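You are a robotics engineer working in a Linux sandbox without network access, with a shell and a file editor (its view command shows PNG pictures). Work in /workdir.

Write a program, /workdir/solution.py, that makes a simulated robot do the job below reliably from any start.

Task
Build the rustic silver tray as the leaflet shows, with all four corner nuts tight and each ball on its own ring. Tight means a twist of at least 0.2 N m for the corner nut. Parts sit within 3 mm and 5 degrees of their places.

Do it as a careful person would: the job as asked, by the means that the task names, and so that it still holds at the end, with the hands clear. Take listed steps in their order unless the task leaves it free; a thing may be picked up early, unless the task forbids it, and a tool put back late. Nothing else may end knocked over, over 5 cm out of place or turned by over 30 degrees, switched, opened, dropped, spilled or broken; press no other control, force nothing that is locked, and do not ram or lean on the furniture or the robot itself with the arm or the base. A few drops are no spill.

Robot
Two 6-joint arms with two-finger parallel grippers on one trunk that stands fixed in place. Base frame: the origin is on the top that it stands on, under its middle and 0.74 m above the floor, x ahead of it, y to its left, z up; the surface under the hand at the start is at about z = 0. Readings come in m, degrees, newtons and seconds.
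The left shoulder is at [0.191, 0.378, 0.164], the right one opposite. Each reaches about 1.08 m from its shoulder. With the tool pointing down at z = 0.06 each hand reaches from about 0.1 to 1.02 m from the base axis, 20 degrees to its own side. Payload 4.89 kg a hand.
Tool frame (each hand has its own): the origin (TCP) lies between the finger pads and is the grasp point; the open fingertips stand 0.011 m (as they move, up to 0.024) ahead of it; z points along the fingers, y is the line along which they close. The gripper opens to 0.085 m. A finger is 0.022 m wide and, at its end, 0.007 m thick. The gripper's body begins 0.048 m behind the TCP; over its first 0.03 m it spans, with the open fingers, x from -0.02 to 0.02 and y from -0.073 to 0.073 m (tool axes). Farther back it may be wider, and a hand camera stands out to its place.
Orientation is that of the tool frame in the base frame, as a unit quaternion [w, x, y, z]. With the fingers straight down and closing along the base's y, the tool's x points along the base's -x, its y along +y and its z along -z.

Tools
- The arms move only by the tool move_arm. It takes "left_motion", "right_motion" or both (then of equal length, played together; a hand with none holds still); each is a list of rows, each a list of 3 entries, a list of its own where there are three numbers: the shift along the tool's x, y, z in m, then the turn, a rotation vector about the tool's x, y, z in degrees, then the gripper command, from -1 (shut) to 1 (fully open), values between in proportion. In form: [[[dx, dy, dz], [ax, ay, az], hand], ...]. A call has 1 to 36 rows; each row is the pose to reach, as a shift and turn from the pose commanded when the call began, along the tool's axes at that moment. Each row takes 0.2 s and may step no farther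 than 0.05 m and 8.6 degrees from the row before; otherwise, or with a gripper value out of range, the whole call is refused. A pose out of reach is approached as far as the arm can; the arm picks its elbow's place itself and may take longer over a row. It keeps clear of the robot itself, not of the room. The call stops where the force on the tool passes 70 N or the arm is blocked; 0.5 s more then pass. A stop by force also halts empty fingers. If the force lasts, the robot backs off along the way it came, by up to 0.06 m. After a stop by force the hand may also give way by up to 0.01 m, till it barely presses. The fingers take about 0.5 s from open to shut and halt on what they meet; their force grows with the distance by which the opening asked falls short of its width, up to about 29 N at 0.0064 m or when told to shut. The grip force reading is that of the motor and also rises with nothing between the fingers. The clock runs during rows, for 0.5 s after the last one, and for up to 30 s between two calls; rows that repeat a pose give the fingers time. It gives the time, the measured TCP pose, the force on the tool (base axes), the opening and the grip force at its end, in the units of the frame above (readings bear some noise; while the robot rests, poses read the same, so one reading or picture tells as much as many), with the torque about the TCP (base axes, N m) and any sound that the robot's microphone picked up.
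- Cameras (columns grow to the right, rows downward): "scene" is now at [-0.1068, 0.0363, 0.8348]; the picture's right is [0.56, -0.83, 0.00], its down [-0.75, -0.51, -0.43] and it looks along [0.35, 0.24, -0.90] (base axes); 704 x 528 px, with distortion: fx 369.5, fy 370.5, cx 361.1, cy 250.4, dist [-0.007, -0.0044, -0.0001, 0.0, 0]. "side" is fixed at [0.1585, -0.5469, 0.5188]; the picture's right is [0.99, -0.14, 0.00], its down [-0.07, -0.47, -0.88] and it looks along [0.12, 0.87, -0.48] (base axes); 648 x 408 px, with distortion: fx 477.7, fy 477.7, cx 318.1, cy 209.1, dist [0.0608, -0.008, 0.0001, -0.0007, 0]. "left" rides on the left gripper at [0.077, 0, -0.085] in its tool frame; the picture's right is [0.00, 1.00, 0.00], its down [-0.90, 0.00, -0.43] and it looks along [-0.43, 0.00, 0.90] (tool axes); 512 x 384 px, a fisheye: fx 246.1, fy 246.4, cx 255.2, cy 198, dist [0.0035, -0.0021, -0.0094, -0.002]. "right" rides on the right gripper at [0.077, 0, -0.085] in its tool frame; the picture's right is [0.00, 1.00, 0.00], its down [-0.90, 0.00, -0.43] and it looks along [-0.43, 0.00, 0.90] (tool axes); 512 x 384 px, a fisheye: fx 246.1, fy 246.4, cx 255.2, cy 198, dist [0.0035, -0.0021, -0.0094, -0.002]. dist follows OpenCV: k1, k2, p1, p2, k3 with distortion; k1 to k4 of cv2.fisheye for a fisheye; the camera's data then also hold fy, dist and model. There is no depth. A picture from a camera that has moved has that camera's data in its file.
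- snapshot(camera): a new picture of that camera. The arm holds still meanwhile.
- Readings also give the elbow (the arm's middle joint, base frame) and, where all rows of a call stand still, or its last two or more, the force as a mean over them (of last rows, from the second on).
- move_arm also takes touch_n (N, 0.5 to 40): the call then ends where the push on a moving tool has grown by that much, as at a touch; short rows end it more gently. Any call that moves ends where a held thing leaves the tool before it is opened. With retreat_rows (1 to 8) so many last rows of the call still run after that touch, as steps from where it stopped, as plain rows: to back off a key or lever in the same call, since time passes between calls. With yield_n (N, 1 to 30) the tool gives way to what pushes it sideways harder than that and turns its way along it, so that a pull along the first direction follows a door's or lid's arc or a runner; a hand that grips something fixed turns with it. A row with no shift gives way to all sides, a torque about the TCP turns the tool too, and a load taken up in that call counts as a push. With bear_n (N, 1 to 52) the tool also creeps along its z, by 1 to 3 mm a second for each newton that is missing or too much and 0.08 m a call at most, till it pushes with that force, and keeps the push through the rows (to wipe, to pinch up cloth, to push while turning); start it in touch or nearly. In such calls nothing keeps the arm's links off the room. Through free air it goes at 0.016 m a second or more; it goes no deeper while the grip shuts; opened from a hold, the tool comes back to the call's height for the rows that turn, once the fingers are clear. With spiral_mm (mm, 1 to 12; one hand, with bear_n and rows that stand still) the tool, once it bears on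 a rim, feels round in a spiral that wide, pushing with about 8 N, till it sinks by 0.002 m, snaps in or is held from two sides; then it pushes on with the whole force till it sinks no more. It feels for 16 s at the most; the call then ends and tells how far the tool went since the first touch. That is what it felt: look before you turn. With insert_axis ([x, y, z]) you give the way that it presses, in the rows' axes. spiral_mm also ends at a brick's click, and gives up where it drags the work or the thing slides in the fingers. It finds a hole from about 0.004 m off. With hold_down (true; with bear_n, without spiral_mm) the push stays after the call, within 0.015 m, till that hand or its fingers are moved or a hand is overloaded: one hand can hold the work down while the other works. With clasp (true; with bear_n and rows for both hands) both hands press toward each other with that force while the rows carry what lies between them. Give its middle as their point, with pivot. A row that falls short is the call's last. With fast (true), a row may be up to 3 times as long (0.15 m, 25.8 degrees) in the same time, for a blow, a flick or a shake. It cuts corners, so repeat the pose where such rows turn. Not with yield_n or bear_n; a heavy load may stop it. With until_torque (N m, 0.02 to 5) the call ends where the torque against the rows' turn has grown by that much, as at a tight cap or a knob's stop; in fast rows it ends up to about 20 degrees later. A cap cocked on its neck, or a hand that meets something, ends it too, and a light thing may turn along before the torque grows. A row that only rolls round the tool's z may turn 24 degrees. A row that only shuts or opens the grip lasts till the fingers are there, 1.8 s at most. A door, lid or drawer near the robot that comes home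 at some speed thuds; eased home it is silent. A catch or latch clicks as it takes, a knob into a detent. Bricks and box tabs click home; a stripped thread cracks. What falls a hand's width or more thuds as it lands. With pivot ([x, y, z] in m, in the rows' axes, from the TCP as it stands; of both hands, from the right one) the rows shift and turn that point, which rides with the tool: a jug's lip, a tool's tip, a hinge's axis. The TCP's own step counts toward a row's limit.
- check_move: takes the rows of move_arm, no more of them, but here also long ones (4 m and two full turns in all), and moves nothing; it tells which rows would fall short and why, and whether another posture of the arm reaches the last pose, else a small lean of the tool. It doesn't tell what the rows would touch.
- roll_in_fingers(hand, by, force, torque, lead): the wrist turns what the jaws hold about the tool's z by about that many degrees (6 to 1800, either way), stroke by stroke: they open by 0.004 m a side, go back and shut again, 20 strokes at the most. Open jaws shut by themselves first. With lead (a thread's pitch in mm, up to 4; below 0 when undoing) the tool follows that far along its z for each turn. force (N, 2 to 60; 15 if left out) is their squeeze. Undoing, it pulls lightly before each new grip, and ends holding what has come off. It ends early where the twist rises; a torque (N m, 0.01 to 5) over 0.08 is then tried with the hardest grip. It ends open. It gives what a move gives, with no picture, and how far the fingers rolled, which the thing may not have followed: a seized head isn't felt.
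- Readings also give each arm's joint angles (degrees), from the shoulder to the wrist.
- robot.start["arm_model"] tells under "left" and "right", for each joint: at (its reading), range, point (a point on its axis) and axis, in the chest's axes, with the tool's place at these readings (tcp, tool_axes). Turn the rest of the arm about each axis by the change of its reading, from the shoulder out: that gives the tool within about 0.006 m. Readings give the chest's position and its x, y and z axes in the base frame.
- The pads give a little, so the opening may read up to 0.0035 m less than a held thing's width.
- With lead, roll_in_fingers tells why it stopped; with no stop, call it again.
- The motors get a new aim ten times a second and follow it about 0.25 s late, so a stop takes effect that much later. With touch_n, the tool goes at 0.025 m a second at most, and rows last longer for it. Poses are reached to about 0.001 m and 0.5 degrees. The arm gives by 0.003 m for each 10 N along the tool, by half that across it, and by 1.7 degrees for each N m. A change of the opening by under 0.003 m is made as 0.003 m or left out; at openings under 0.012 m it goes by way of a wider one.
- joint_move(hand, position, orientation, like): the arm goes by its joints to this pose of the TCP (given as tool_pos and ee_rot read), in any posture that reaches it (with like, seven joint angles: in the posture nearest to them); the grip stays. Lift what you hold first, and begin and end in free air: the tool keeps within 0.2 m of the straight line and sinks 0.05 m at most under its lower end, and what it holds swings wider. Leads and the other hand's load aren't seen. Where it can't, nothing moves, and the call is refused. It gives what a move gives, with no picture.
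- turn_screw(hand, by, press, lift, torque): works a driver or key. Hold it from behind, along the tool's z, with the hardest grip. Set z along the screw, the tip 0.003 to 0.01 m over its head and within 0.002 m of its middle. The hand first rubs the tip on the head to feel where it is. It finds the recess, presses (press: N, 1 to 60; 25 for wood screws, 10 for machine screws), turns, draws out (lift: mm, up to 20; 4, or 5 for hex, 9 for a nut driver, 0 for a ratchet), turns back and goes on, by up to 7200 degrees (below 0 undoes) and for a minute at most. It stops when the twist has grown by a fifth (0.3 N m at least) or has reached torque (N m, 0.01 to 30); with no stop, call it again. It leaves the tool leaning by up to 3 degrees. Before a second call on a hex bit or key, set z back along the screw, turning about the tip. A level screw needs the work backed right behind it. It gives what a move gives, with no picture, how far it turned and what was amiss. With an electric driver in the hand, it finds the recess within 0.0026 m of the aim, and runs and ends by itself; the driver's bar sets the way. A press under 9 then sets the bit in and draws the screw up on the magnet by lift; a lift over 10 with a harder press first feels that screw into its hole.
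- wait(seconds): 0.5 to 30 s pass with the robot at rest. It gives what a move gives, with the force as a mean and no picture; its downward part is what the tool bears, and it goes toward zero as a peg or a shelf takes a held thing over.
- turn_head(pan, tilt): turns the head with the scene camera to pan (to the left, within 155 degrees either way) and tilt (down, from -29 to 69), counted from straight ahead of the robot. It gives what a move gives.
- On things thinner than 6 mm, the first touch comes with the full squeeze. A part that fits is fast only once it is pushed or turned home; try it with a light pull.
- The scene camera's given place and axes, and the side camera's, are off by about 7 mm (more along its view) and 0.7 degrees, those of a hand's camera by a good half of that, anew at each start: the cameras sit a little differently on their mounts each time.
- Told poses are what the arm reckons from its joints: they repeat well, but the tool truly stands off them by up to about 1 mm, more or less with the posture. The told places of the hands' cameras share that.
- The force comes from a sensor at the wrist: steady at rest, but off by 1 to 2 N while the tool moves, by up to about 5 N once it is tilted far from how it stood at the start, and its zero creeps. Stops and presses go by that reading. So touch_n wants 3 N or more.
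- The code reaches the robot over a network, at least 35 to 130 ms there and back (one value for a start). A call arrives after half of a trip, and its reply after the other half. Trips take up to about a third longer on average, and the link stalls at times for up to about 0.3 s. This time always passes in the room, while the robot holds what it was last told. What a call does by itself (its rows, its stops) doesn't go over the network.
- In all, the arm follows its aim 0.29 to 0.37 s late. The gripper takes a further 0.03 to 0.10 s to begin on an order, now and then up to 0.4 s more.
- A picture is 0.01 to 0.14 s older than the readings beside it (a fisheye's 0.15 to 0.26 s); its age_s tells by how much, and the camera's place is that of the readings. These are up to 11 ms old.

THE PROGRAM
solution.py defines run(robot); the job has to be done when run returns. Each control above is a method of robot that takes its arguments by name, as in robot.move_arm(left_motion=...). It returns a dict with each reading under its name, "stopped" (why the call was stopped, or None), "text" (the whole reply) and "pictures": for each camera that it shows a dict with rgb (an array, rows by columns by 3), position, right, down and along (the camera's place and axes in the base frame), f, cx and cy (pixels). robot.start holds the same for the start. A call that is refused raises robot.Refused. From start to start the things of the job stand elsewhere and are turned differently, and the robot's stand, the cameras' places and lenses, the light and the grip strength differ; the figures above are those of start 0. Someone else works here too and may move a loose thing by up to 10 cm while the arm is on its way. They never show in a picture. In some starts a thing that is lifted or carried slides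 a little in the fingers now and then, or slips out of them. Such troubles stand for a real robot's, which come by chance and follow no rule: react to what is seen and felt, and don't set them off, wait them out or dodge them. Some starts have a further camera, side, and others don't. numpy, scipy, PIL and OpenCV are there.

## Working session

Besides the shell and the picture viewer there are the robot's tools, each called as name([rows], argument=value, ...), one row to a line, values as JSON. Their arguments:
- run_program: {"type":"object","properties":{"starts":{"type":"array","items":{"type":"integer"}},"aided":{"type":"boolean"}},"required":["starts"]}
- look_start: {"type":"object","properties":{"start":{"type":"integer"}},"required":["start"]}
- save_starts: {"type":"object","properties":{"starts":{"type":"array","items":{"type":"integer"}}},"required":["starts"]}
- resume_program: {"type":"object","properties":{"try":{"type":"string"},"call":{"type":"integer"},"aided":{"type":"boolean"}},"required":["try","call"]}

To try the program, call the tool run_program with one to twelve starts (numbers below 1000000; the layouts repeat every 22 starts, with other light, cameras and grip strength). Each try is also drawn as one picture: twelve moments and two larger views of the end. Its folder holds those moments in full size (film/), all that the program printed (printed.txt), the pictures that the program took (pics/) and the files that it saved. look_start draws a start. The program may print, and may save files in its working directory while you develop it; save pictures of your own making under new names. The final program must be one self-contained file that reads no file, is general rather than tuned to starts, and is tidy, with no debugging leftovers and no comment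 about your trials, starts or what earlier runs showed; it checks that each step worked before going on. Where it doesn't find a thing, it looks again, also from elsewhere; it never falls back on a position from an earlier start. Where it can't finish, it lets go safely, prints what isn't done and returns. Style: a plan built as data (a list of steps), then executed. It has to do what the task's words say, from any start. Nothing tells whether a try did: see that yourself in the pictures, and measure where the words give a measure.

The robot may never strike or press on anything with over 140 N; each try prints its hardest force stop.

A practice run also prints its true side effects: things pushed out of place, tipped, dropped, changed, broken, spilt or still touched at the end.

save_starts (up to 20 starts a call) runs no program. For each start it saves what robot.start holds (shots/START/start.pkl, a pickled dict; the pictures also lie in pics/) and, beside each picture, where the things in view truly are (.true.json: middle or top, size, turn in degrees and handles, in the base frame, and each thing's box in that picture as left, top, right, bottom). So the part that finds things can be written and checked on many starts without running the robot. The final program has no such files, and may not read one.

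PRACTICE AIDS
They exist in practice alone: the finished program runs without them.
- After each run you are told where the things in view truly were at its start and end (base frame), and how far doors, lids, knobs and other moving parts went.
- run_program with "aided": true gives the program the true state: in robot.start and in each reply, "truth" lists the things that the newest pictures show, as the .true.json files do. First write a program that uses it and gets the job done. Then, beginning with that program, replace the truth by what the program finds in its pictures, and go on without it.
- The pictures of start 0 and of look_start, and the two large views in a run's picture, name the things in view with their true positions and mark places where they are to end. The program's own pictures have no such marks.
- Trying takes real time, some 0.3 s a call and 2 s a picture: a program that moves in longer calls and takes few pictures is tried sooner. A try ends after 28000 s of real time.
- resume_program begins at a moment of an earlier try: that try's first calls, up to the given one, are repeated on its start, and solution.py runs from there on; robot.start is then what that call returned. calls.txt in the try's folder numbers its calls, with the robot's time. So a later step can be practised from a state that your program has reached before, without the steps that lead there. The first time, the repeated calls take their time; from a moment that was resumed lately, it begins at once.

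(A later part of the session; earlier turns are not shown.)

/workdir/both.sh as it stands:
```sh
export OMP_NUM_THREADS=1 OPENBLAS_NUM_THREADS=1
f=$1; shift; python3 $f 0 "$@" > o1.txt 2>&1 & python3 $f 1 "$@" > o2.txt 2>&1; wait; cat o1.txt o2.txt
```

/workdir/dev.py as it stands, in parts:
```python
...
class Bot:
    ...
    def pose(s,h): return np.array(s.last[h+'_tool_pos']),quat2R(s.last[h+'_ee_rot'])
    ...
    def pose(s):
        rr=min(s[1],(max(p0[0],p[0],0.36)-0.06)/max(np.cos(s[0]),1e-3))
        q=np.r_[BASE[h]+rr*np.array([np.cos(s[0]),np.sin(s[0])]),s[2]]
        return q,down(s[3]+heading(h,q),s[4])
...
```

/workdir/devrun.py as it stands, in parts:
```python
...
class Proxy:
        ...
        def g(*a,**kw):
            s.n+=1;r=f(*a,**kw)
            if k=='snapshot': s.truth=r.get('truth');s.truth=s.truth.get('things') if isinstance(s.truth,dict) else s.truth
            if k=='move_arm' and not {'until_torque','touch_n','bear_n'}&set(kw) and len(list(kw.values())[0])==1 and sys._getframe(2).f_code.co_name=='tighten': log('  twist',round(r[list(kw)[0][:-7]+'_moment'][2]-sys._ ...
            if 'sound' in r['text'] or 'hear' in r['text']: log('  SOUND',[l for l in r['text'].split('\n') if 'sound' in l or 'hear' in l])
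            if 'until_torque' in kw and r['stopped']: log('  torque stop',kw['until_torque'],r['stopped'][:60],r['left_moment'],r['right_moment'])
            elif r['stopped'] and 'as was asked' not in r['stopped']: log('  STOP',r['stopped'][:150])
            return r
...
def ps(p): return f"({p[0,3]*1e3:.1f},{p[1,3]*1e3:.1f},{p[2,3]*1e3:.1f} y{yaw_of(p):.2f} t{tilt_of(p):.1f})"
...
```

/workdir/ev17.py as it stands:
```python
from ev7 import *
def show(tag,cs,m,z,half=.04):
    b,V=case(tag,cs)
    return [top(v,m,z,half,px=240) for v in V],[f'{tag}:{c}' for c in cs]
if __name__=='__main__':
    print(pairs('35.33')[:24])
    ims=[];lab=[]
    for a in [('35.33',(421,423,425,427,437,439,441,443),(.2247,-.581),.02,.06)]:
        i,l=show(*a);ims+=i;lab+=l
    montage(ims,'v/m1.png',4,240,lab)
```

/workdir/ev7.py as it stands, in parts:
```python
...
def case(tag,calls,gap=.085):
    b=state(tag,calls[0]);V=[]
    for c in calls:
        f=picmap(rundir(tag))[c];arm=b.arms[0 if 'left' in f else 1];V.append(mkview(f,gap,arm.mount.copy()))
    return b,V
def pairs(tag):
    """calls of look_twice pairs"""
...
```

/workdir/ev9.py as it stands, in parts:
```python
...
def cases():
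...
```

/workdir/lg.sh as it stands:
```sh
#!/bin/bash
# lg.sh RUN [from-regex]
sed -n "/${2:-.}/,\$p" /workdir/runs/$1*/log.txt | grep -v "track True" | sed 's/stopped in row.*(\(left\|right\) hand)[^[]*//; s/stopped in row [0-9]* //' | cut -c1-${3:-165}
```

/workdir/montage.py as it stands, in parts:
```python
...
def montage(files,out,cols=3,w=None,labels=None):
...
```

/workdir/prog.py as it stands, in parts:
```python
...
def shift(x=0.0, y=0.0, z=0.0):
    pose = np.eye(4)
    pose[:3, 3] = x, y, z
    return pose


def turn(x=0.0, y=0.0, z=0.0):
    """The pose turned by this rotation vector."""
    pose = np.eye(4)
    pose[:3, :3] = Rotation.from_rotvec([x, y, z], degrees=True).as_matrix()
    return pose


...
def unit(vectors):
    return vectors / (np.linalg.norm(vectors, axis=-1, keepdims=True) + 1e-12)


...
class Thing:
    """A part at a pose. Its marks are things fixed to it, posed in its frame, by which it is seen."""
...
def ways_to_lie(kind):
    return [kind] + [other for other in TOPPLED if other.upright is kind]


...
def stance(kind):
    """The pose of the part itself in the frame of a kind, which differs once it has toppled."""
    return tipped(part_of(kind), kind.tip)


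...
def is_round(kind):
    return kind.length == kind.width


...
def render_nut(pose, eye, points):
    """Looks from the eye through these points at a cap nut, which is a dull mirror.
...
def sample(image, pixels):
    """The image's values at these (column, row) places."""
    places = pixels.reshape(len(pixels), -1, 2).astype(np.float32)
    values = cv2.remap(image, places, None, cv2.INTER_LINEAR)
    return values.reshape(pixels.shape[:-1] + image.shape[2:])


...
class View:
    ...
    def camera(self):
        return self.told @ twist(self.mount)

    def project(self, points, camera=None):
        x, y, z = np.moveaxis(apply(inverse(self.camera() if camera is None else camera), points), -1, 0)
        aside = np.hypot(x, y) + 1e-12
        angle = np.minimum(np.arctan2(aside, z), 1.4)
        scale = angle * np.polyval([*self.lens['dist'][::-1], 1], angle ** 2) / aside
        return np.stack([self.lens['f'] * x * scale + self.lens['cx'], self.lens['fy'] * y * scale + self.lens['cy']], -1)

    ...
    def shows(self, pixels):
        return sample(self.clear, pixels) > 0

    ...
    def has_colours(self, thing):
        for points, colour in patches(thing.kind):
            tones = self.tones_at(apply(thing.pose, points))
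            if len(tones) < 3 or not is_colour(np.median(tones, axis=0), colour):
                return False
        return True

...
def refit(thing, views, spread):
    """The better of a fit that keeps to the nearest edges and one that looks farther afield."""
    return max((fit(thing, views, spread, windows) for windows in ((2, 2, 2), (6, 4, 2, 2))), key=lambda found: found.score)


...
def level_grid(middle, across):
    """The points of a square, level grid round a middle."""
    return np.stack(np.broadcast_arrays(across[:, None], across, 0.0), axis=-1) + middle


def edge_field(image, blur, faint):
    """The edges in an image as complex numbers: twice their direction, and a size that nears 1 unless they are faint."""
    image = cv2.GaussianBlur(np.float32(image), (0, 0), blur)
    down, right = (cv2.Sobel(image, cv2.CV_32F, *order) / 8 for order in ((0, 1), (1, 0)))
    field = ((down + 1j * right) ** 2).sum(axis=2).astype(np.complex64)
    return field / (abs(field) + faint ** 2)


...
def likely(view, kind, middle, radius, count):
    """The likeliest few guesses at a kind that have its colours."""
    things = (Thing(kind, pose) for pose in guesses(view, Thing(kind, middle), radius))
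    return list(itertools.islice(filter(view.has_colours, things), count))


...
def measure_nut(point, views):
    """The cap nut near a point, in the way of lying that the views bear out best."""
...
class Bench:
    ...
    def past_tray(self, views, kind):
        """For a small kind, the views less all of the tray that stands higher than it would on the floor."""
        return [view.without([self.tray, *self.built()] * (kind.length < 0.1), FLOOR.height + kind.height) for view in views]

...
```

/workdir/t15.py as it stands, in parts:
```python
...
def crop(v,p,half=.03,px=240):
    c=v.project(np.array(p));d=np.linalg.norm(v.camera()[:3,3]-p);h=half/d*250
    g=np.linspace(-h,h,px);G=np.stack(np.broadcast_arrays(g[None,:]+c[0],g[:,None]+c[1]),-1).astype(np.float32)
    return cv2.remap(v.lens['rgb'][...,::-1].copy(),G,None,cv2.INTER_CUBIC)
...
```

View /workdir/v/m1.png

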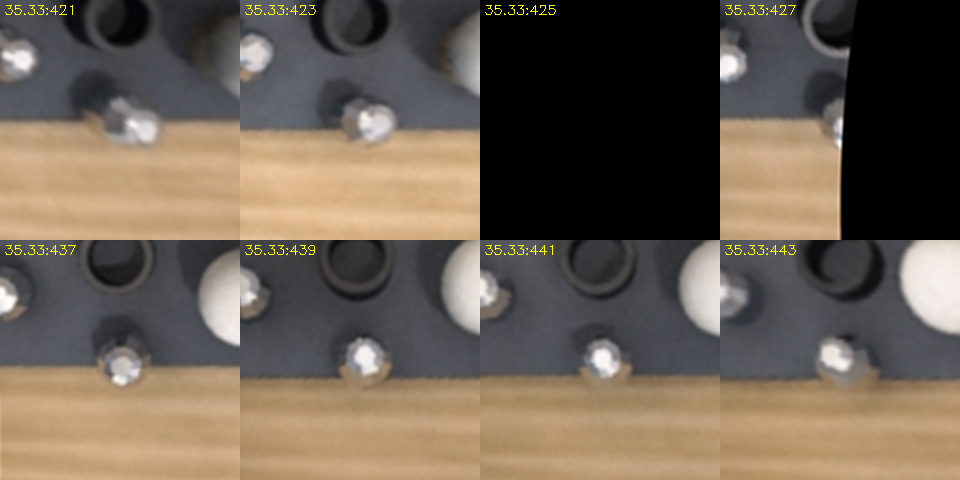

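```bash
cd /workdir && cat ev12.py | head -60; cat > ev18.py <<'EOF'
from ev7 import *
for cs in [(437,439,441,443),(437,439),(441,443)]:
    b,V=case('35.33',cs)
    n=measure_nut(np.array([.2247,-.581]),V);print(cs,n.kind.name,ps(n.pose),'%.2f'%n.score,[v.has_colours(n) for v in V])
    t=refit(Thing(NUT,shift(.2247,-.581,.008)),V,[.003,.003,.003,0,0,0]);print('  outline',ps(t.pose),'%.2f'%t.score)
    for v in V: print('   likely',[ps(g.pose) for g in likely(v,NUT,shift(.2,-.614,.008),.16,8)])
EOF
python3 ev18.py
```

```text
from t15 import *
import ev9,ev10,itertools
if __name__=='__main__':
    half=int(sys.argv[1])
    C=list(itertools.chain(ev10.cases(),itertools.islice(ev9.cases(),3,40)))
    for name,V,p,z,tr in (C[:22] if half==0 else C[22:]):
        tr=180 if tr==143 else tr
        t0=time.time();n=measure_nut(np.array(p),V);print(f'{name:12s} {tr:3d} z{z*1e3:.0f} -> {n.kind.tip:3.0f}',ps(n.pose),'%.2f'%n.score,'' if tr==n.kind.tip else '<<<','%.1fs'%(time.time()-t0),flush=True)
(437, 439, 441, 443) toppled cap nut (223.7,-583.0,0.0 y-0.00 t0.0) 0.34 [True, True, True, True]
  outline (224.3,-583.4,5.7 y-0.00 t0.0) 0.56
   likely ['(222.0,-583.0,8.0 y-0.00 t0.0)', '(257.0,-523.0,8.0 y-0.00 t0.0)', '(331.0,-649.0,8.0 y-0.00 t0.0)', '(245.0,-639.0,8.0 y-0.00 t0.0)', '(250.0,-656.0,8.0 y-0.00 t0.0)', '(347.0,-657.0,8.0 y-0.00 t0.0)']
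   likely ['(259.0,-521.0,8.0 y-0.00 t0.0)', '(224.0,-583.0,8.0 y-0.00 t0.0)', '(346.0,-653.0,8.0 y-0.00 t0.0)', '(250.0,-644.0,8.0 y-0.00 t0.0)', '(267.0,-659.0,8.0 y-0.00 t0.0)', '(334.0,-641.0,8.0 y-0.00 t0.0)', '(331.0,-646.0,8.0 y-0.00 t0.0)']
   likely ['(258.0,-522.0,8.0 y-0.00 t0.0)', '(223.0,-583.0,8.0 y-0.00 t0.0)', '(344.0,-648.0,8.0 y-0.00 t0.0)', '(248.0,-646.0,8.0 y-0.00 t0.0)', '(251.0,-653.0,8.0 y-0.00 t0.0)', '(329.0,-644.0,8.0 y-0.00 t0.0)']
   likely ['(257.0,-525.0,8.0 y-0.00 t0.0)', '(225.0,-582.0,8.0 y-0.00 t0.0)', '(336.0,-634.0,8.0 y-0.00 t0.0)', '(351.0,-626.0,8.0 y-0.00 t0.0)', '(326.0,-655.0,8.0 y-0.00 t0.0)', '(270.0,-625.0,8.0 y-0.00 t0.0)', '(251.0,-644.0,8.0 y-0.00 t0.0)', '(270.0,-643.0,8.0 y-0.00 t0.0)']
(437, 439) toppled cap nut (222.7,-584.0,0.0 y-0.00 t0.0) 0.35 [True, True]
  outline (224.2,-583.3,7.4 y-0.00 t0.0) 0.59
   likely ['(222.0,-583.0,8.0 y-0.00 t0.0)', '(257.0,-523.0,8.0 y-0.00 t0.0)', '(331.0,-649.0,8.0 y-0.00 t0.0)', '(245.0,-639.0,8.0 y-0.00 t0.0)', '(250.0,-656.0,8.0 y-0.00 t0.0)', '(347.0,-657.0,8.0 y-0.00 t0.0)']
   likely ['(259.0,-521.0,8.0 y-0.00 t0.0)', '(224.0,-583.0,8.0 y-0.00 t0.0)', '(346.0,-653.0,8.0 y-0.00 t0.0)', '(250.0,-644.0,8.0 y-0.00 t0.0)', '(267.0,-659.0,8.0 y-0.00 t0.0)', '(334.0,-641.0,8.0 y-0.00 t0.0)', '(331.0,-646.0,8.0 y-0.00 t0.0)']
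(441, 443) toppled cap nut (223.7,-583.0,0.0 y-0.00 t0.0) 0.34 [True, True]
  outline (224.5,-583.5,4.9 y-0.00 t0.0) 0.52
   likely ['(258.0,-522.0,8.0 y-0.00 t0.0)', '(223.0,-583.0,8.0 y-0.00 t0.0)', '(344.0,-648.0,8.0 y-0.00 t0.0)', '(248.0,-646.0,8.0 y-0.00 t0.0)', '(251.0,-653.0,8.0 y-0.00 t0.0)', '(329.0,-644.0,8.0 y-0.00 t0.0)']
   likely ['(257.0,-525.0,8.0 y-0.00 t0.0)', '(225.0,-582.0,8.0 y-0.00 t0.0)', '(336.0,-634.0,8.0 y-0.00 t0.0)', '(351.0,-626.0,8.0 y-0.00 t0.0)', '(326.0,-655.0,8.0 y-0.00 t0.0)', '(270.0,-625.0,8.0 y-0.00 t0.0)', '(251.0,-644.0,8.0 y-0.00 t0.0)', '(270.0,-643.0,8.0 y-0.00 t0.0)']
```

```bash
cd /workdir && ./lg.sh 035_start51 "step 10" 260 | grep -E "nut|==|touch" | grep -v "looked round" | head -24; echo; ./lg.sh 035_start30 "step 11" 220 | grep -E "nut|==|touch|examine" | grep -v "looked round" | head -70
```

```text
[257] == step 10 cap nut 1 clock 582.8 real 470
[257] choose cap nut left cost 3.31 (375.3,80.7,7.6 y-0.00 t0.0) tool (375.3,80.7,35.1 y-0.00 t0.0) -> (407.5,195.1,87.5 y-0.43 t0.0)
[268]   SABOTAGE cap nut (407.2,195.1,125.6 y179.77 t0.2)
[268] ## cap nut 1: slipped (sabotage)
[301]   note gold ball(376.8,-92.6,8.1 y-0.00 t0.0)0.91 small silver ball(303.6,-92.5,8.3 y-0.00 t0.0)0.78 ring(321.5,-28.2,7.9 y-0.00 t0.0)0.76 ring(394.6,-28.3,7.5 y-0.00 t0.0)0.72 cap nut(303.0,27.0,8.0 y-0.00 t0.0)0.48 toppled cap nut(401.0,163.0,0.0 y-108
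[409]   searched cap nut missing True
[417] choose cap nut right cost 4.04 (304.5,26.9,7.8 y-0.00 t0.0) tool (304.5,26.9,35.3 y-60.00 t0.0) -> (407.0,195.3,87.5 y-0.45 t0.0)
[434]   touch (407.9,195.9,94.4 y-0.46 t0.3) dz 10.1
[486] ## done: cap nut 1
[486] == step 11 cap nut 2 clock 1428.5 real 2659
[486] choose cap nut left cost 3.36 (231.0,27.0,8.0 y-0.00 t0.0) tool (231.0,27.0,35.5 y-0.00 t0.0) -> (409.8,446.1,87.5 y-0.42 t0.0)
[505]   touch (409.5,445.0,94.3 y-0.46 t0.1) dz 9.9
[554] ## done: cap nut 2
[554] == step 12 cap nut 3 clock 1597.1 real 2778
[556]   touch (401.6,162.6,51.8 y-107.98 t0.3) dz 15.0
[565]   made room ['toppled cap nut(401.0,163.0,0.0 y-108.00 t0.0)']
[565] ## cap nut 3: no arm can take the cap nut as it lies
[589]   note gold ball(376.8,-92.7,7.8 y-0.00 t0.0)0.92 small silver ball(303.6,-92.5,8.6 y-0.00 t0.0)0.79 ring(321.5,-28.3,7.7 y-0.00 t0.0)0.79 ring(394.4,-28.3,7.5 y-0.00 t0.0)0.73 toppled cap nut(393.0,165.0,0.0 y-120.00 t0.0)0.38
[706]   searched cap nut missing True
[706] ## cap nut 3: no loose cap nut is in sight
[846]   searched cap nut missing True
[846] ## cap nut 3: no loose cap nut is in sight
[869]   note gold ball(376.7,-92.7,8.2 y-0.00 t0.0)0.92 small silver ball(303.6,-92.6,8.8 y-0.00 t0.0)0.78 ring(321.7,-28.1,8.4 y-0.00 t0.0)0.81 ring(394.4,-28.3,7.8 y-0.00 t0.0)0.74 toppled cap nut(394.0,165.0,0.0 y-108.00 t0.0)0.37
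[986]   searched cap nut missing True

[337] == step 11 cap nut 2 clock 751.8 real 757
[337] choose cap nut right cost 8.58 (232.2,-507.6,7.5 y-0.00 t0.0) tool (237.3,-516.4,37.4 y-60.00 t24.0) RELAY cap nut (340.7,-518.1,37.3 y30.00 t24.0)
[341]   examine False (231.2,-509.6,0.0 y-0.00 t0.0) 0.47
[341] choose cap nut right cost 11.64 (479.3,-522.6,8.0 y48.00 t0.0) tool (481.9,-519.8,39.2 y48.00 t12.0) RELAY toppled cap nut (431.2,-504.6,35.3 y-105.00 t50.0)
[345]   examine False (477.9,-523.0,8.1 y-0.00 t0.0) 0.54
[345] choose cap nut right cost 3.60 (477.9,-523.0,8.1 y-0.00 t0.0) tool (477.9,-523.0,35.5 y30.00 t0.0) -> (310.4,-77.6,87.5 y51.50 t0.0)
[349]   examine True (477.7,-523.1,8.3 y-0.00 t0.0) 0.51
[356]   SABOTAGE cap nut (412.9,-181.3,132.4 y-134.97 t0.2)
[356] ## cap nut 2: slipped (sabotage)
[366]   note cap nut(447.9,-241.3,12.0 y-0.00 t0.0)0.40
[366]   searched cap nut missing False
[373] choose cap nut right cost 7.13 (447.9,-241.3,12.0 y-0.00 t0.0) tool (447.9,-241.3,39.5 y-45.00 t0.0) -> (311.1,-78.4,87.5 y51.69 t0.0)
[377]   examine True (448.1,-240.7,9.6 y-0.00 t0.0) 0.45
[380]   touch (448.6,-240.8,64.8 y-45.03 t0.3) dz 27.7
[390] ## cap nut 2: the fingers missed the cap nut
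[399] choose cap nut right cost 21.54 (384.4,-494.0,0.0 y-0.00 t0.0) tool (377.1,-498.2,30.8 y30.00 t24.0) RELAY toppled cap nut (345.2,-509.8,29.1 y45.00 t66.0)
[403]   examine False (385.1,-493.6,7.8 y-0.00 t0.0) 0.57
[403] choose cap nut right cost 3.33 (385.1,-493.6,7.8 y-0.00 t0.0) tool (385.1,-493.6,35.3 y-0.00 t0.0) -> (311.3,-78.6,87.5 y51.73 t0.0)
[407]   examine True (385.8,-493.3,8.0 y-0.00 t0.0) 0.55
[417]   touch (311.7,-79.8,95.3 y51.44 t0.2) dz 10.4
[470] ## done: cap nut 2
[470] == step 12 cap nut 3 clock 1098.7 real 1453
[470] choose cap nut right cost 24.40 (231.2,-509.6,0.0 y-0.00 t0.0) tool (239.6,-509.6,30.8 y-180.00 t24.0) RELAY toppled cap nut (345.2,-509.8,29.1 y45.00 t66.0)
[475]   examine False (231.2,-507.6,0.0 y-12.00 t0.0) 0.37
[475] choose cap nut right cost 11.99 (231.2,-507.6,0.0 y-12.00 t0.0) tool (243.3,-510.2,31.5 y-12.00 t34.0) RELAY toppled cap nut (340.7,-518.1,42.3 y-150.00 t28.0)
[479]   examine False (233.2,-508.6,0.0 y-0.00 t0.0) 0.44
[479] choose cap nut right cost 23.95 (233.2,-508.6,0.0 y-0.00 t0.0) tool (241.6,-508.6,30.8 y-180.00 t24.0) RELAY toppled cap nut (345.2,-509.8,29.1 y45.00 t66.0)
[483]   examine False (231.2,-508.6,0.0 y-0.00 t0.0) 0.38
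[483] choose cap nut right cost 10.95 (231.2,-508.6,0.0 y-0.00 t0.0) tool (243.6,-508.6,31.5 y-0.00 t34.0) RELAY toppled cap nut (340.7,-518.1,42.3 y-150.00 t28.0)
[487]   examine False (232.2,-509.6,0.0 y-0.00 t0.0) 0.45
[487] choose cap nut right cost 24.29 (232.2,-509.6,0.0 y-0.00 t0.0) tool (240.6,-509.6,30.8 y-180.00 t24.0) RELAY toppled cap nut (345.2,-509.8,29.1 y45.00 t66.0)
[491]   examine False (231.2,-507.6,0.0 y-12.00 t0.0) 0.38
[491] choose cap nut right cost 11.99 (231.2,-507.6,0.0 y-12.00 t0.0) tool (243.3,-510.2,31.5 y-12.00 t34.0) RELAY toppled cap nut (340.7,-518.1,42.3 y-150.00 t28.0)
[495]   examine False (232.2,-509.6,0.0 y-0.00 t0.0) 0.44
[495] choose cap nut right cost 24.29 (232.2,-509.6,0.0 y-0.00 t0.0) tool (240.6,-509.6,30.8 y-180.00 t24.0) RELAY toppled cap nut (345.2,-509.8,29.1 y45.00 t66.0)
[499]   examine False (231.2,-507.6,0.0 y12.00 t0.0) 0.39
[499] choose cap nut right cost 11.07 (231.2,-507.6,0.0 y12.00 t0.0) tool (243.3,-505.0,31.5 y12.00 t34.0) RELAY toppled cap nut (340.7,-518.1,42.3 y-150.00 t28.0)
[503]   examine False (232.2,-508.6,0.0 y-0.00 t0.0) 0.47
[503] ## cap nut 3: the cap nut is never where it was last seen
[505] choose cap nut right cost 23.97 (232.2,-508.6,0.0 y-0.00 t0.0) tool (240.6,-508.6,30.8 y-180.00 t24.0) RELAY toppled cap nut (345.2,-509.8,29.1 y45.00 t66.0)
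[509]   examine False (232.6,-508.4,7.4 y-0.00 t0.0) 0.38
[509] choose cap nut right cost 8.78 (232.6,-508.4,7.4 y-0.00 t0.0) tool (237.6,-517.2,37.3 y-60.00 t24.0) RELAY cap nut (340.7,-518.1,37.3 y30.00 t24.0)
[513]   examine False (231.6,-509.4,0.0 y-0.00 t0.0) 0.46
[513] choose cap nut right cost 24.26 (231.6,-509.4,0.0 y-0.00 t0.0) tool (239.9,-509.4,30.8 y-180.00 t24.0) RELAY toppled cap nut (345.2,-509.8,29.1 y45.00 t66.0)
[517]   examine False (232.7,-508.4,7.2 y-0.00 t0.0) 0.37
[517] choose cap nut right cost 8.78 (232.7,-508.4,7.2 y-0.00 t0.0) tool (237.8,-517.2,37.0 y-60.00 t24.0) RELAY cap nut (340.7,-518.1,37.3 y30.00 t24.0)
[521]   examine False (231.7,-509.4,0.0 y-0.00 t0.0) 0.47
[521] choose cap nut right cost 24.23 (231.7,-509.4,0.0 y-0.00 t0.0) tool (240.1,-509.4,30.8 y-180.00 t24.0) RELAY toppled cap nut (345.2,-509.8,29.1 y45.00 t66.0)
[525]   examine False (232.7,-508.4,0.0 y-12.00 t0.0) 0.38
[525] choose cap nut right cost 12.74 (232.7,-508.4,0.0 y-12.00 t0.0) tool (240.9,-510.1,31.8 y168.00 t24.0) RELAY toppled cap nut (342.6,-516.9,39.0 y30.00 t38.0)
[529]   examine False (230.7,-507.4,0.0 y12.00 t0.0) 0.40
[529] choose cap nut right cost 12.12 (230.7,-507.4,0.0 y12.00 t0.0) tool (238.9,-505.6,31.8 y-168.00 t24.0) RELAY toppled cap nut (342.6,-516.9,39.0 y30.00 t38.0)
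[533]   examine False (232.5,-508.3,7.0 y-0.00 t0.0) 0.38
[533] choose cap nut right cost 8.78 (232.5,-508.3,7.0 y-0.00 t0.0) tool (237.6,-517.2,36.9 y-60.00 t24.0) RELAY cap nut (340.7,-518.1,37.3 y30.00 t24.0)
[537]   examine False (232.5,-509.3,0.0 y-0.00 t0.0) 0.46
[537] ## cap nut 3: the cap nut is never where it was last seen
[539] choose cap nut right cost 24.21 (232.5,-509.3,0.0 y-0.00 t0.0) tool (240.9,-509.3,30.8 y-180.00 t24.0) RELAY toppled cap nut (345.2,-509.8,29.1 y45.00 t66.0)
[543]   examine False (230.5,-507.3,0.0 y-0.00 t0.0) 0.39
[543] choose cap nut right cost 11.78 (230.5,-507.3,0.0 y-0.00 t0.0) tool (238.9,-507.3,31.8 y-180.00 t24.0) RELAY toppled cap nut (342.6,-516.9,39.0 y30.00 t38.0)
[547]   examine False (232.5,-508.3,6.9 y-0.00 t0.0) 0.39
[547] choose cap nut left cost 9.66 (232.5,-508.3,6.9 y-0.00 t0.0) tool (234.9,-504.3,36.2 y60.00 t12.0) RELAY cap nut (354.8,-463.6,37.2 y74.98 t12.0)
[554]   examine True (232.8,-508.5,8.5 y-0.00 t0.0) 0.56
[562]   touch (355.5,-463.4,37.9 y74.95 t12.2) dz 6.7
[564] choose cap nut right cost 3.53 (354.2,-468.4,8.7 y-105.05 t0.2) tool (354.3,-468.3,36.2 y-0.05 t0.2) -> (218.5,-196.6,87.5 y51.71 t0.0)
[571]   examine False (354.5,-468.2,7.7 y-0.00 t0.0) 0.55
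[571] choose cap nut right cost 3.53 (354.5,-468.2,7.7 y-0.00 t0.0) tool (354.5,-468.2,35.2 y-0.00 t0.0) -> (218.5,-196.6,87.5 y51.71 t0.0)
[575]   examine True (354.4,-468.3,7.2 y-0.00 t0.0) 0.57
[586]   touch (220.1,-197.9,95.3 y51.44 t0.1) dz 11.1
[639] ## done: cap nut 3
[639] == step 13 cap nut 4 clock 1617.0 real 2149
```

```bash
cd /workdir && cat t15.py ev9.py ev10.py | head -90; python3 - <<'EOF'
from ev17 import *
ims=[];lab=[]
for a in [('35.30',(339,341,473,475,552,554),(.2322,-.508),.02,.03),('35.30',(360,362,364,366,375,377),(.448,-.241),.024,.04),('35.51',(272,274,276,278,295,297,299,301,559,561,563,565),(.401,.163),.013,.04)]:
    try:
        i,l=show(*a);ims+=i;lab+=l
    except Exception as e: print(a,repr(e),[p for p in pairs(a[0]) if abs(p[0]-a[1][0])<300])
montage(ims,'v/m1.png',6,240,lab)
EOF
```

```text
from ev7 import *
def crop(v,p,half=.03,px=240):
    c=v.project(np.array(p));d=np.linalg.norm(v.camera()[:3,3]-p);h=half/d*250
    g=np.linspace(-h,h,px);G=np.stack(np.broadcast_arrays(g[None,:]+c[0],g[:,None]+c[1]),-1).astype(np.float32)
    return cv2.remap(v.lens['rgb'][...,::-1].copy(),G,None,cv2.INTER_CUBIC)
if __name__=='__main__':
    run='runs/033_start30';pm=picmap(run)
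    b=pickle.load(open('runs/032_start30/state10.pkl','rb'));m=b.arms[1].mount
    ims=[];lab=[]
    for cs,p in [((246,248),(.4766,-.5241,.02)),((282,284),(.4274,-.5186,.02)),((318,320),(.3313,-.5234,.02)),((270,),(.438,.038,.02)),((306,),(.332,.05,.02)),((340,342),(.41,.166,.02)),((378,),(.32,.152,.02))]:
        for c in cs: ims.append(crop(mkview(pm[c],.06,m.copy()),p));lab.append(f'33:{c}')
    for t,cs,p in [('32.33',(500,502,514,516),(.360,-.178,.024)),('32.37',(514,516,542,544,681,683),(.327,-.239,.024)),('32.40',(461,463,473,475),(.373,.42,.024)),('32.33',(701,703,747,749),(.333,-.38,.012)),('32.30',(515,517),(.516,-.30,.012)),('32.40',(371,373,502,504),(.454,.096,.02))]:
        b,V=case(t,cs)
        for c,v in zip(cs,V): ims.append(crop(v,p));lab.append(f'{t}:{c}')
    montage(ims,'v/m1.png',7,240,lab)
from t15 import *
BORE=.0042
def facets():
    prof=np.array([(0,0),*NUT_PROFILE,(0,NUT.height)]);run=unit(np.diff(prof,axis=0));N=[];D=[]
    for (r,z),(a,b) in zip(prof,run):
        for t in np.radians(np.arange(0,360,22.5 if b else 360)):
            N.append([b*np.cos(t),b*np.sin(t),-a]);D.append(b*r-a*z)
    return np.array(N,np.float32),np.array(D,np.float32)
FN,FD=facets()
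def render(pose,eye,points):
    e=apply(inverse(pose),eye);rays=unit(apply(inverse(pose),points)-e).astype(np.float32)
    along=rays@FN.T;t=(FD-FN@e).astype(np.float32)/along
    enter=np.where(along<0,t,-9);face=enter.argmax(-1);depth=enter.max(-1)
    hit=depth<np.where(along>0,t,9).min(-1)
    n=FN[face];up=(rays-2*(rays*n).sum(-1,keepdims=True)*n)@pose[2,:3]
    bore=hit&(face==0)&(np.linalg.norm((e+rays*depth[...,None])[...,:2],axis=-1)<BORE)
    return hit,up,bore
def restpose(tip):
    p=turn(y=tip)@shift(z=-.011);return shift(z=-apply(p,corners(NUT))[:,2].min())@p
CFG=dict(lo=0,hi=.3,lin=0,win=.019,blur=.7)
def maps(v,xy,z,poses,reach=8):
    R=22;g=np.arange(-R-reach,R+reach+1)*.001
    G=np.stack(np.broadcast_arrays(g[:,None]+xy[0],g+xy[1],z+.013),-1);px=v.project(G)
    sh=v.shows(px).astype(np.float32)[...,None]
    if CFG['lin']:
        im=sample(v.image,px);l=im.mean(-1,keepdims=True);im=np.concatenate([np.sqrt(l),(im-l)[...,::2]/np.sqrt(l)*1.2],-1).astype(np.float32)
    else: im=sample(v.tones,px)*np.float32([1,1.5,1.5])
    im=np.concatenate([im*sh,sh],-1);sq=(im[...,:3]**2).sum(-1)
    eye=v.camera()[:3,3];core=G[reach:-reach,reach:-reach];mid=G[R+reach,R+reach]
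    win=(np.linalg.norm(np.cross(core-mid,unit(mid-eye)),axis=-1)<CFG['win']).astype(np.float32)
    F=lambda a,k:cv2.filter2D(a,-1,k.astype(np.float32))[R:-R,R:-R]
    pw=lambda k:(lambda s:(s[...,:3]**2).sum(-1)/(s[...,3]+1e-2))(F(im,k))
    base=pw(win);var=F(sq,win)-base;n=F(im,win)[...,3]
    out=[]
    for p in poses:
        hit,up,bore=render(shift(*xy,z)@p,eye,core);sky=hit&~bore&(up>CFG['lo'])
        cl=[win*c for c in (~hit,sky,bore,hit&~sky&~bore)]
        out.append((sum(pw(c) for c in cl if c.any())-base)/(var+n*.03**2+1e-3))
    return np.array(out),n/win.sum()
def rank(V,xy,z,tips=(0,90,119,143,180),step=15,reach=8):
    H=[(t,y) for t in tips for y in range(0,360,step if t%180 else 360)]
    M=[maps(v,xy,z,[turn(z=y)@restpose(t) for t,y in H],reach) for v in V]
    S=sum(m*w for m,w in M)/sum(w for m,w in M);res={}
    for (t,y),s in zip(H,S):
        if s.max()>res.get(t,(-1,))[0]: res[t]=(s.max(),y,np.array(np.unravel_index(s.argmax(),s.shape))-reach)
    return res
def cases():
    run='runs/033_start30';pm=picmap(run)
    b=pickle.load(open('runs/032_start30/state10.pkl','rb'));m=b.arms[1].mount
    for cs,p,tr in [((246,248),(.4766,-.5241),0),((282,284),(.4274,-.5186),0),((318,320),(.3313,-.5234),0),((260,262,264,266),(.436,.035),143),((270,),(.436,.035),143),((295,297,299,301),(.332,.052),143),((304,306),(.332,.052),143),((332,334,336,338),(.402,.157),180),((340,342),(.402,.157),180),((368,370,372,374),(.324,.154),180),((376,378),(.324,.154),180)]:
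        yield f'33:{cs[0]}',[mkview(pm[c],.06 if len(cs)<4 else .085,m.copy()) for c in cs],p,.008,tr
    L=[('32.33',(500,502),(.360,-.178),.012,0),('32.33',(514,516),(.360,-.178),.012,0,.06),('32.37',(500,502),(.327,-.239),.012,90),('32.37',(514,516),(.327,-.239),.012,90),('32.37',(542,544),(.327,-.239),.012,90,.06),('32.37',(677,679),(.327,-.239),.012,90),('32.37',(681,683),(.327,-.239),.012,90,.06),('32.40',(461,463),(.373,.42),.012,90),('32.40',(473,475),(.373,.42),.012,90,.06),('32.33',(701,703),(.333,-.38),.0,119),('32.33',(747,749),(.333,-.38),.0,119,.06),('32.30',(515,517),(.516,-.30),.0,90),('32.40',(371,373),(.454,.096),.008,0),('32.40',(502,504),(.454,.096),.008,0,.06)]
    for tag in ['32.30','32.37','32.40','32.27','32.36','30.17']:
        for c,x,y,z in re.findall(r'choose cap nut.*\n\[(\d+)\]   examine True \(([-\d.]+),([-\d.]+),([-\d.]+)',open(rundir(tag)+'/log.txt').read())[:2]:
            L.append((tag,(int(c)-2,int(c)),(float(x)/1e3,float(y)/1e3),round(float(z)/8)*.008,0,.06))
    for tag,cs,p,z,tr,*g in L:
        b,V=case(tag,cs,*g);yield f'{tag}:{cs[0]}',[v.without(b.built()+[m.moved(b.tray.pose) for m in BARE_PEGS]) for v in V],p,z,tr
if __name__=='__main__':
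    for a in sys.argv[1:]: exec(a)
    for name,V,p,z,tr in cases():
        t0=time.time();r=rank(V,p,z);best=max(r,key=lambda t:r[t][0])
        print(f'{name:10s} true {tr:3d} best {best:3d} y{r[best][1]:3d} {r[best][2]} ',' '.join('%.2f'%r[t][0] for t in r),'' if best==tr else '  <<<','%.1fs'%(time.time()-t0),flush=True)
from t15 import *
import ev9
CFG=dict(lo=-.1,hi=.3,win=.019,bore=.0043,k=.65,floor=.04,mode=1,sky=.0,cw=1.5,sat=.3,bd=.1)
PROF=[(.0103,0),(.013,.0025),(.013,.014),(.0088,.0215),(.0055,.024)]
def facets():
    prof=np.array([(0,0),*PROF,(0,NUT.height)]);run=unit(np.diff(prof,axis=0));N=[];D=[]
    for (r,z),(a,b) in zip(prof,run):
        for t in np.radians(np.arange(0,360,30 if b else 360)):
            N.append([b*np.cos(t),b*np.sin(t),-a]);D.append(b*r-a*z)
    return np.array(N,np.float32),np.array(D,np.float32)
ev9.FN,ev9.FD=facets();render=ev9.render;restpose=ev9.restpose
def maps(v,xy,z,poses,reach=8):
    R=24;g=np.arange(-R-reach,R+reach+1)*.001
('35.51', (272, 274, 276, 278, 295, 297, 299, 301, 559, 561, 563, 565), (0.401, 0.163), 0.013, 0.04) KeyError(272) [(77, 79), (101, 103), (124, 126), (148, 150), (176, 178), (201, 203), (224, 226), (255, 257), (271, 273), (275, 277), (279, 281), (283, 285), (287, 289), (291, 293), (295, 297), (299, 301), (303, 305), (307, 309), (311, 313), (315, 317), (321, 323), (325, 327), (331, 333), (335, 337), (341, 343), (345, 347), (352, 354), (356, 358), (360, 362), (364, 366), (370, 372), (377, 379), (381, 383), (385, 387), (389, 391), (395, 397), (399, 401), (403, 405), (407, 409), (559, 561), (563, 565)]
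```

```bash
cd /workdir && python3 - <<'EOF'
from ev17 import *
from t15 import crop
ims=[];lab=[]
for t,cs,p in [('35.30',(339,341,473,475,552,554),(.2322,-.508,.02)),('35.30',(360,362,364,366,375,377),(.448,-.241,.024)),('35.51',(271,273,275,277,295,297,299,301,559,561,563,565),(.401,.163,.013))]:
    b,V=case(t,cs)
    ims+=[crop(v,np.array(p),.04) for v in V];lab+=[f'{t}:{c}' for c in cs]
montage(ims,'v/m1.png',6,200,lab)
EOF
```

```text
(no output)
```

View /workdir/v/m1.png

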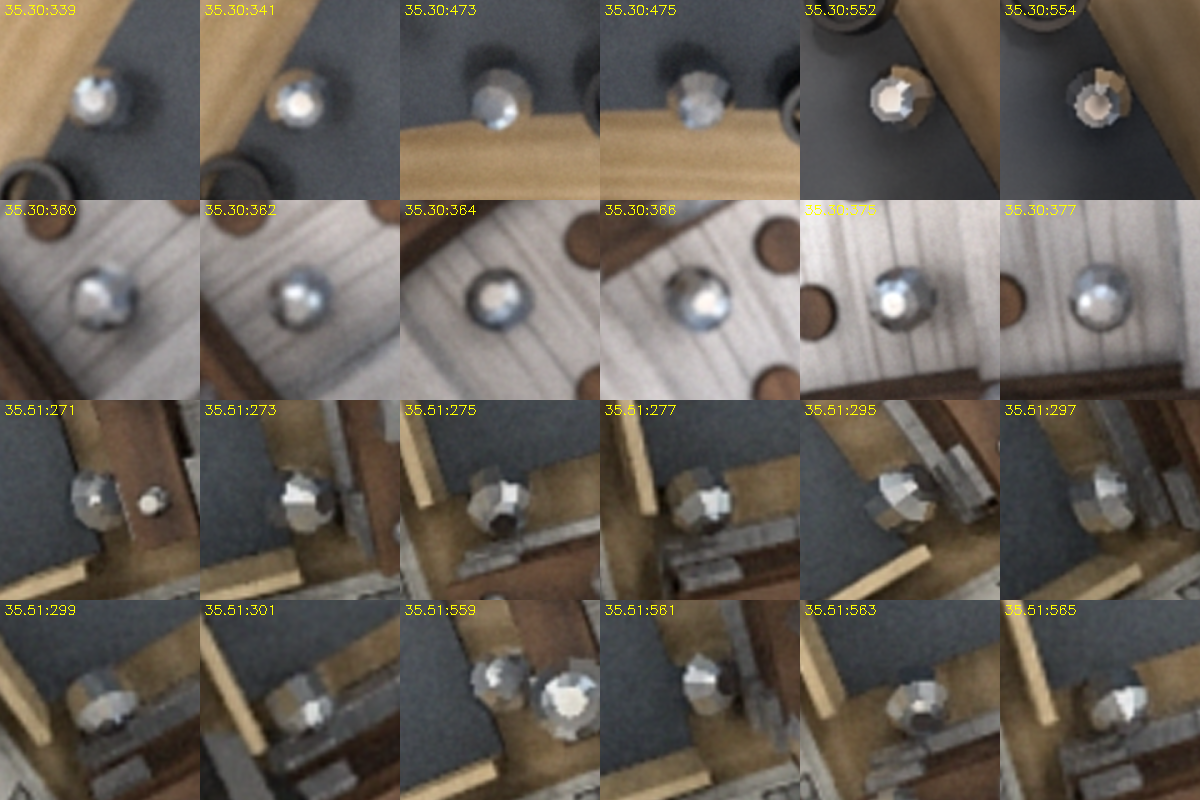

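```bash
cd /workdir && cat > ds.py <<'EOF'
"""nut dataset: (name, views, point, true tip or -1)"""
from t15 import *
import ev9,ev10,itertools,os
def build():
    C=[(n,V,p,180 if tr==143 else tr) for n,V,p,z,tr in itertools.chain(ev10.cases(),itertools.islice(ev9.cases(),3,40))]
    def add(tag,cs,p,tr,g=.085):
        b,V=case(tag,cs,g);C.append((f'{tag}:{cs[0]}',b.past_tray(V,NUT),p,tr))
    for cs in[(339,341),(473,475),(477,479),(507,509),(552,554)]: add('35.30',cs,(.2322,-.508),0,.06)
    add('35.30',(360,362,364,366),(.448,-.241),0);add('35.30',(375,377),(.448,-.241),0,.06)
    add('35.33',(437,439,441,443),(.2247,-.582),0);add('35.33',(421,423),(.2247,-.582),0)
    for cs in[(271,273,275,277),(295,297,299,301),(559,561,563,565)]: add('35.51',cs,(.401,.163),90)
    add('35.30',(260,262,264,266),(.4779,-.523),0);add('35.30',(260,262,264,266),(.385,-.4935),0)
    for tag,cs,mid in [('35.33',(437,439,441,443),(.2,-.614)),('35.30',(360,362,364,366),(.41,-.18)),('35.51',(271,273,275,277),(.407,.195)),('35.40',(501,503,505,507),(.385,.365)),('35.45',(515,517,519,521),(.385,.43)),('35.38',(491,493,495,497),(.338,.116)),('35.46',(461,463,465,467),(.361,-.544))]:
        b,V=case(tag,cs);V=b.past_tray(V,NUT);pts=[]
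        for v in V:
            for g in likely(v,NUT,shift(*mid,.008),.16,8):
                if all(np.linalg.norm(g.pose[:2,3]-q)>.012 for q in pts): pts.append(g.pose[:2,3])
        for q in pts: C.append((f'{tag}:{cs[0]}?',V,tuple(q),-1))
    return C
def load():
    if not os.path.exists('ds.pkl'):
        C=build();pickle.dump(C,open('ds.pkl','wb'))
    return pickle.load(open('ds.pkl','rb'))
if __name__=='__main__':
    C=load();print(len(C),os.path.getsize('ds.pkl')/1e6)
    N=[c for c in C if c[3]<0]
    montage([crop(max(V,key=lambda v:v.shows(v.project(np.array([[*p,.02]])))[0]),np.r_[p,.02],.04,100) for n,V,p,t in N],'v/m1.png',14,100,[str(i) for i,c in enumerate(C) if c[3]<0])
EOF
timeout 550 python3 ds.py
```

```text
165 1029.622094
```

View /workdir/v/m1.png

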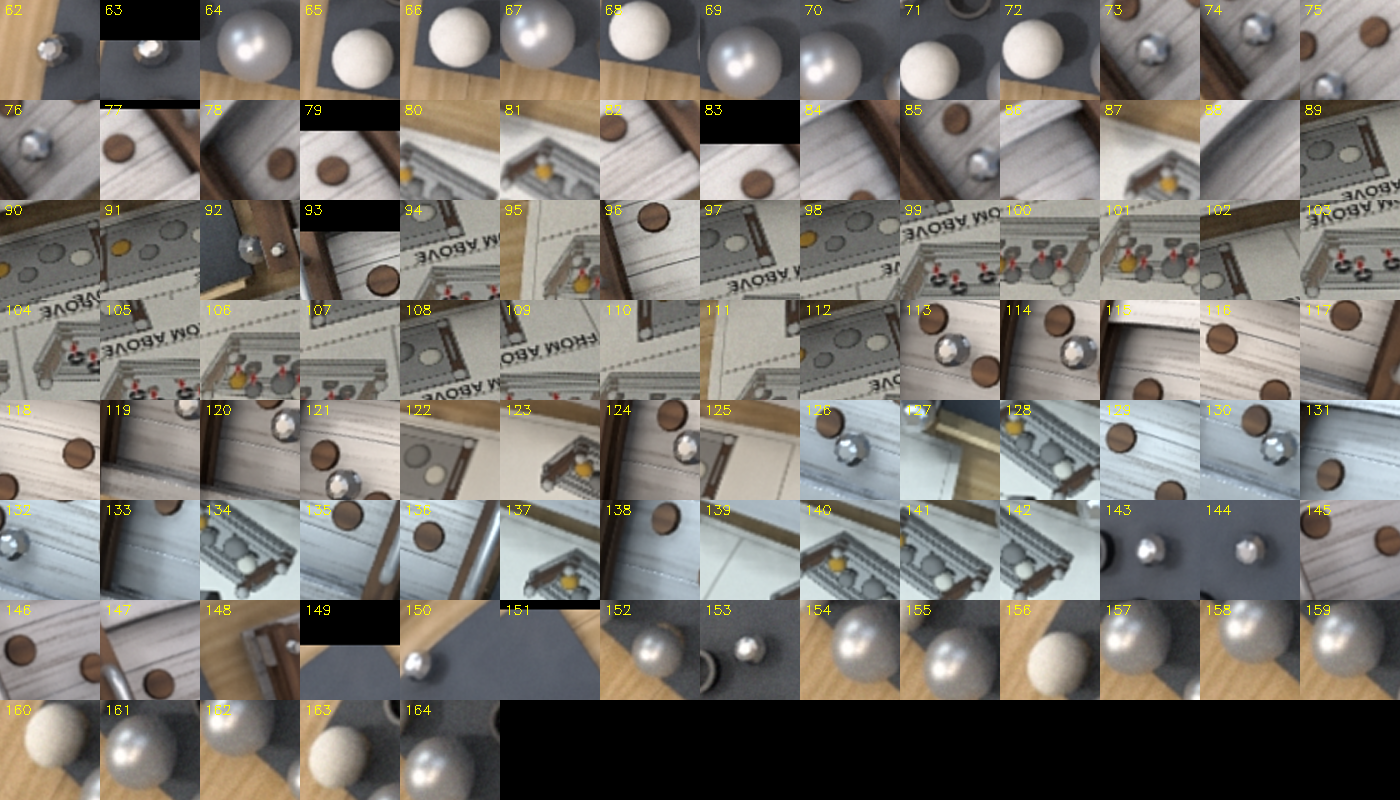

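```bash
cd /workdir && cat > ev19.py <<'EOF'
from ds import *
reach,size=9,45
def terms(view,middle,poses):
    ground=level_grid(middle,np.arange(-reach-size//2,reach+size//2+1)*.001)
    pixels,eye,core=view.project(ground),view.camera()[:3,3],ground[reach:-reach,reach:-reach]
    rad=np.linalg.norm(np.cross(core-middle,unit(middle-eye)),axis=-1);inside=rad<.018
    tones=sample(view.tones,pixels)*np.float32([1,1.5,1.5])
    W=lambda im:np.lib.stride_tricks.sliding_window_view(im,(size,size),(0,1))[...,inside]
    shown,T,E=W(view.shows(pixels)[...,None]),W(tones),W(edge_field(tones,.7,.03))
    T=(T-(T*shown).sum(-1,keepdims=True)/(shown.sum(-1,keepdims=True)+1))*shown;E=E*shown[:,:,0];T=np.float32(T)
    R=[render_nut(p,eye,core) for p in poses]
    sh=np.array([cv2.GaussianBlur(np.float32(np.dstack(r[:2])),(0,0),.8)[inside] for r in R])
    Q=np.linalg.qr(sh-sh.mean(1,keepdims=True))[0]
    F=unit(np.array([edge_field(r[2],.7,.1)[inside] for r in R]))
    tot=(T**2).sum((2,3))[...,None]+.04**2*inside.sum()
    out={'sh':(np.tensordot(T,Q,(3,1))**2).sum((2,4))/tot,'ed':(unit(E)@F.conj().T).real}
    # correlation of the mirrored light within the nut only, brightness only
    m=np.float32([r[0][inside] for r in R]);s=sh[...,1];n=m.sum(1);s=(s-(s*m).sum(1,keepdims=True)/n[:,None])*m
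    L=T[:,:,0];var=(L**2)@m.T-(L@m.T)**2/n
    out['in']=(L@unit(s).T)/np.sqrt(var+.05**2*n)
    # edges, normalised within the nut only
    md=np.float32([cv2.dilate(np.uint8(r[0]),np.ones((3,3),np.uint8))[inside] for r in R])
    out['ei']=(E@F.conj().T).real/np.sqrt((abs(E)**2)@md.T+1e-6)
    # background with a slope across the disc
    xy=(core-middle)[inside][:,:2]*50;B=np.float32(np.c_[np.ones(len(xy)),xy]);B=np.linalg.qr(B)[0]
    T2=T-(T@B)@B.T;Q2=np.linalg.qr(sh-B@(B.T@sh))[0]
    out['s2']=(np.tensordot(T2,Q2,(3,1))**2).sum((2,4))/((T2**2).sum((2,3))[...,None]+.04**2*inside.sum())
    return out,shown.mean(-1)
def allterms(point,views):
    res=[]
    for z in(0,MAT_TOP,.012):
        nuts=[Thing(k,shift(*point,z)@turn(z=y)) for k in ways_to_lie(NUT) for y in range(0,30 if is_round(k) else 360,12)]
        M=[terms(v,np.r_[point,z+.013],[n.pose@stance(n.kind) for n in nuts]) for v in views]
        den=np.maximum(sum(s for _,s in M),.8+.1*len(views))
        res.append({k:np.float16(sum(t[k]*s for t,s in M)/den) for k in M[0][0]})
    return {k:np.array([r[k] for r in res]) for k in res[0]},np.array([n.kind.tip for n in nuts])
if __name__=='__main__':
    h=int(sys.argv[1]);C=load();out={}
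    for i in range(h,len(C),2):
        n,V,p,tr=C[i];T,tips=allterms(np.array(p),V)
        S=(T['sh']+2*T['ed'])[...,tips==0];z,a,b,_=np.unravel_index(S.argmax(),S.shape)
        o=refit(Thing(NUT,shift(p[0]+(a-9)*.001,p[1]+(b-9)*.001,[0,.008,.012][z])),V,[.002,.002,.003,0,0,0]).score
        out[i]=(n,tr,T,tips,o)
    pickle.dump(out,open(f'terms{h}.pkl','wb'))
EOF
free -g | head -2; time timeout 575 sh both.sh ev19.py
```

```text
               total        used        free      shared  buff/cache   available
Mem:               3           0           2           0           1           3
real	3m8.200s
user	5m46.315s
sys	0m7.884s
```

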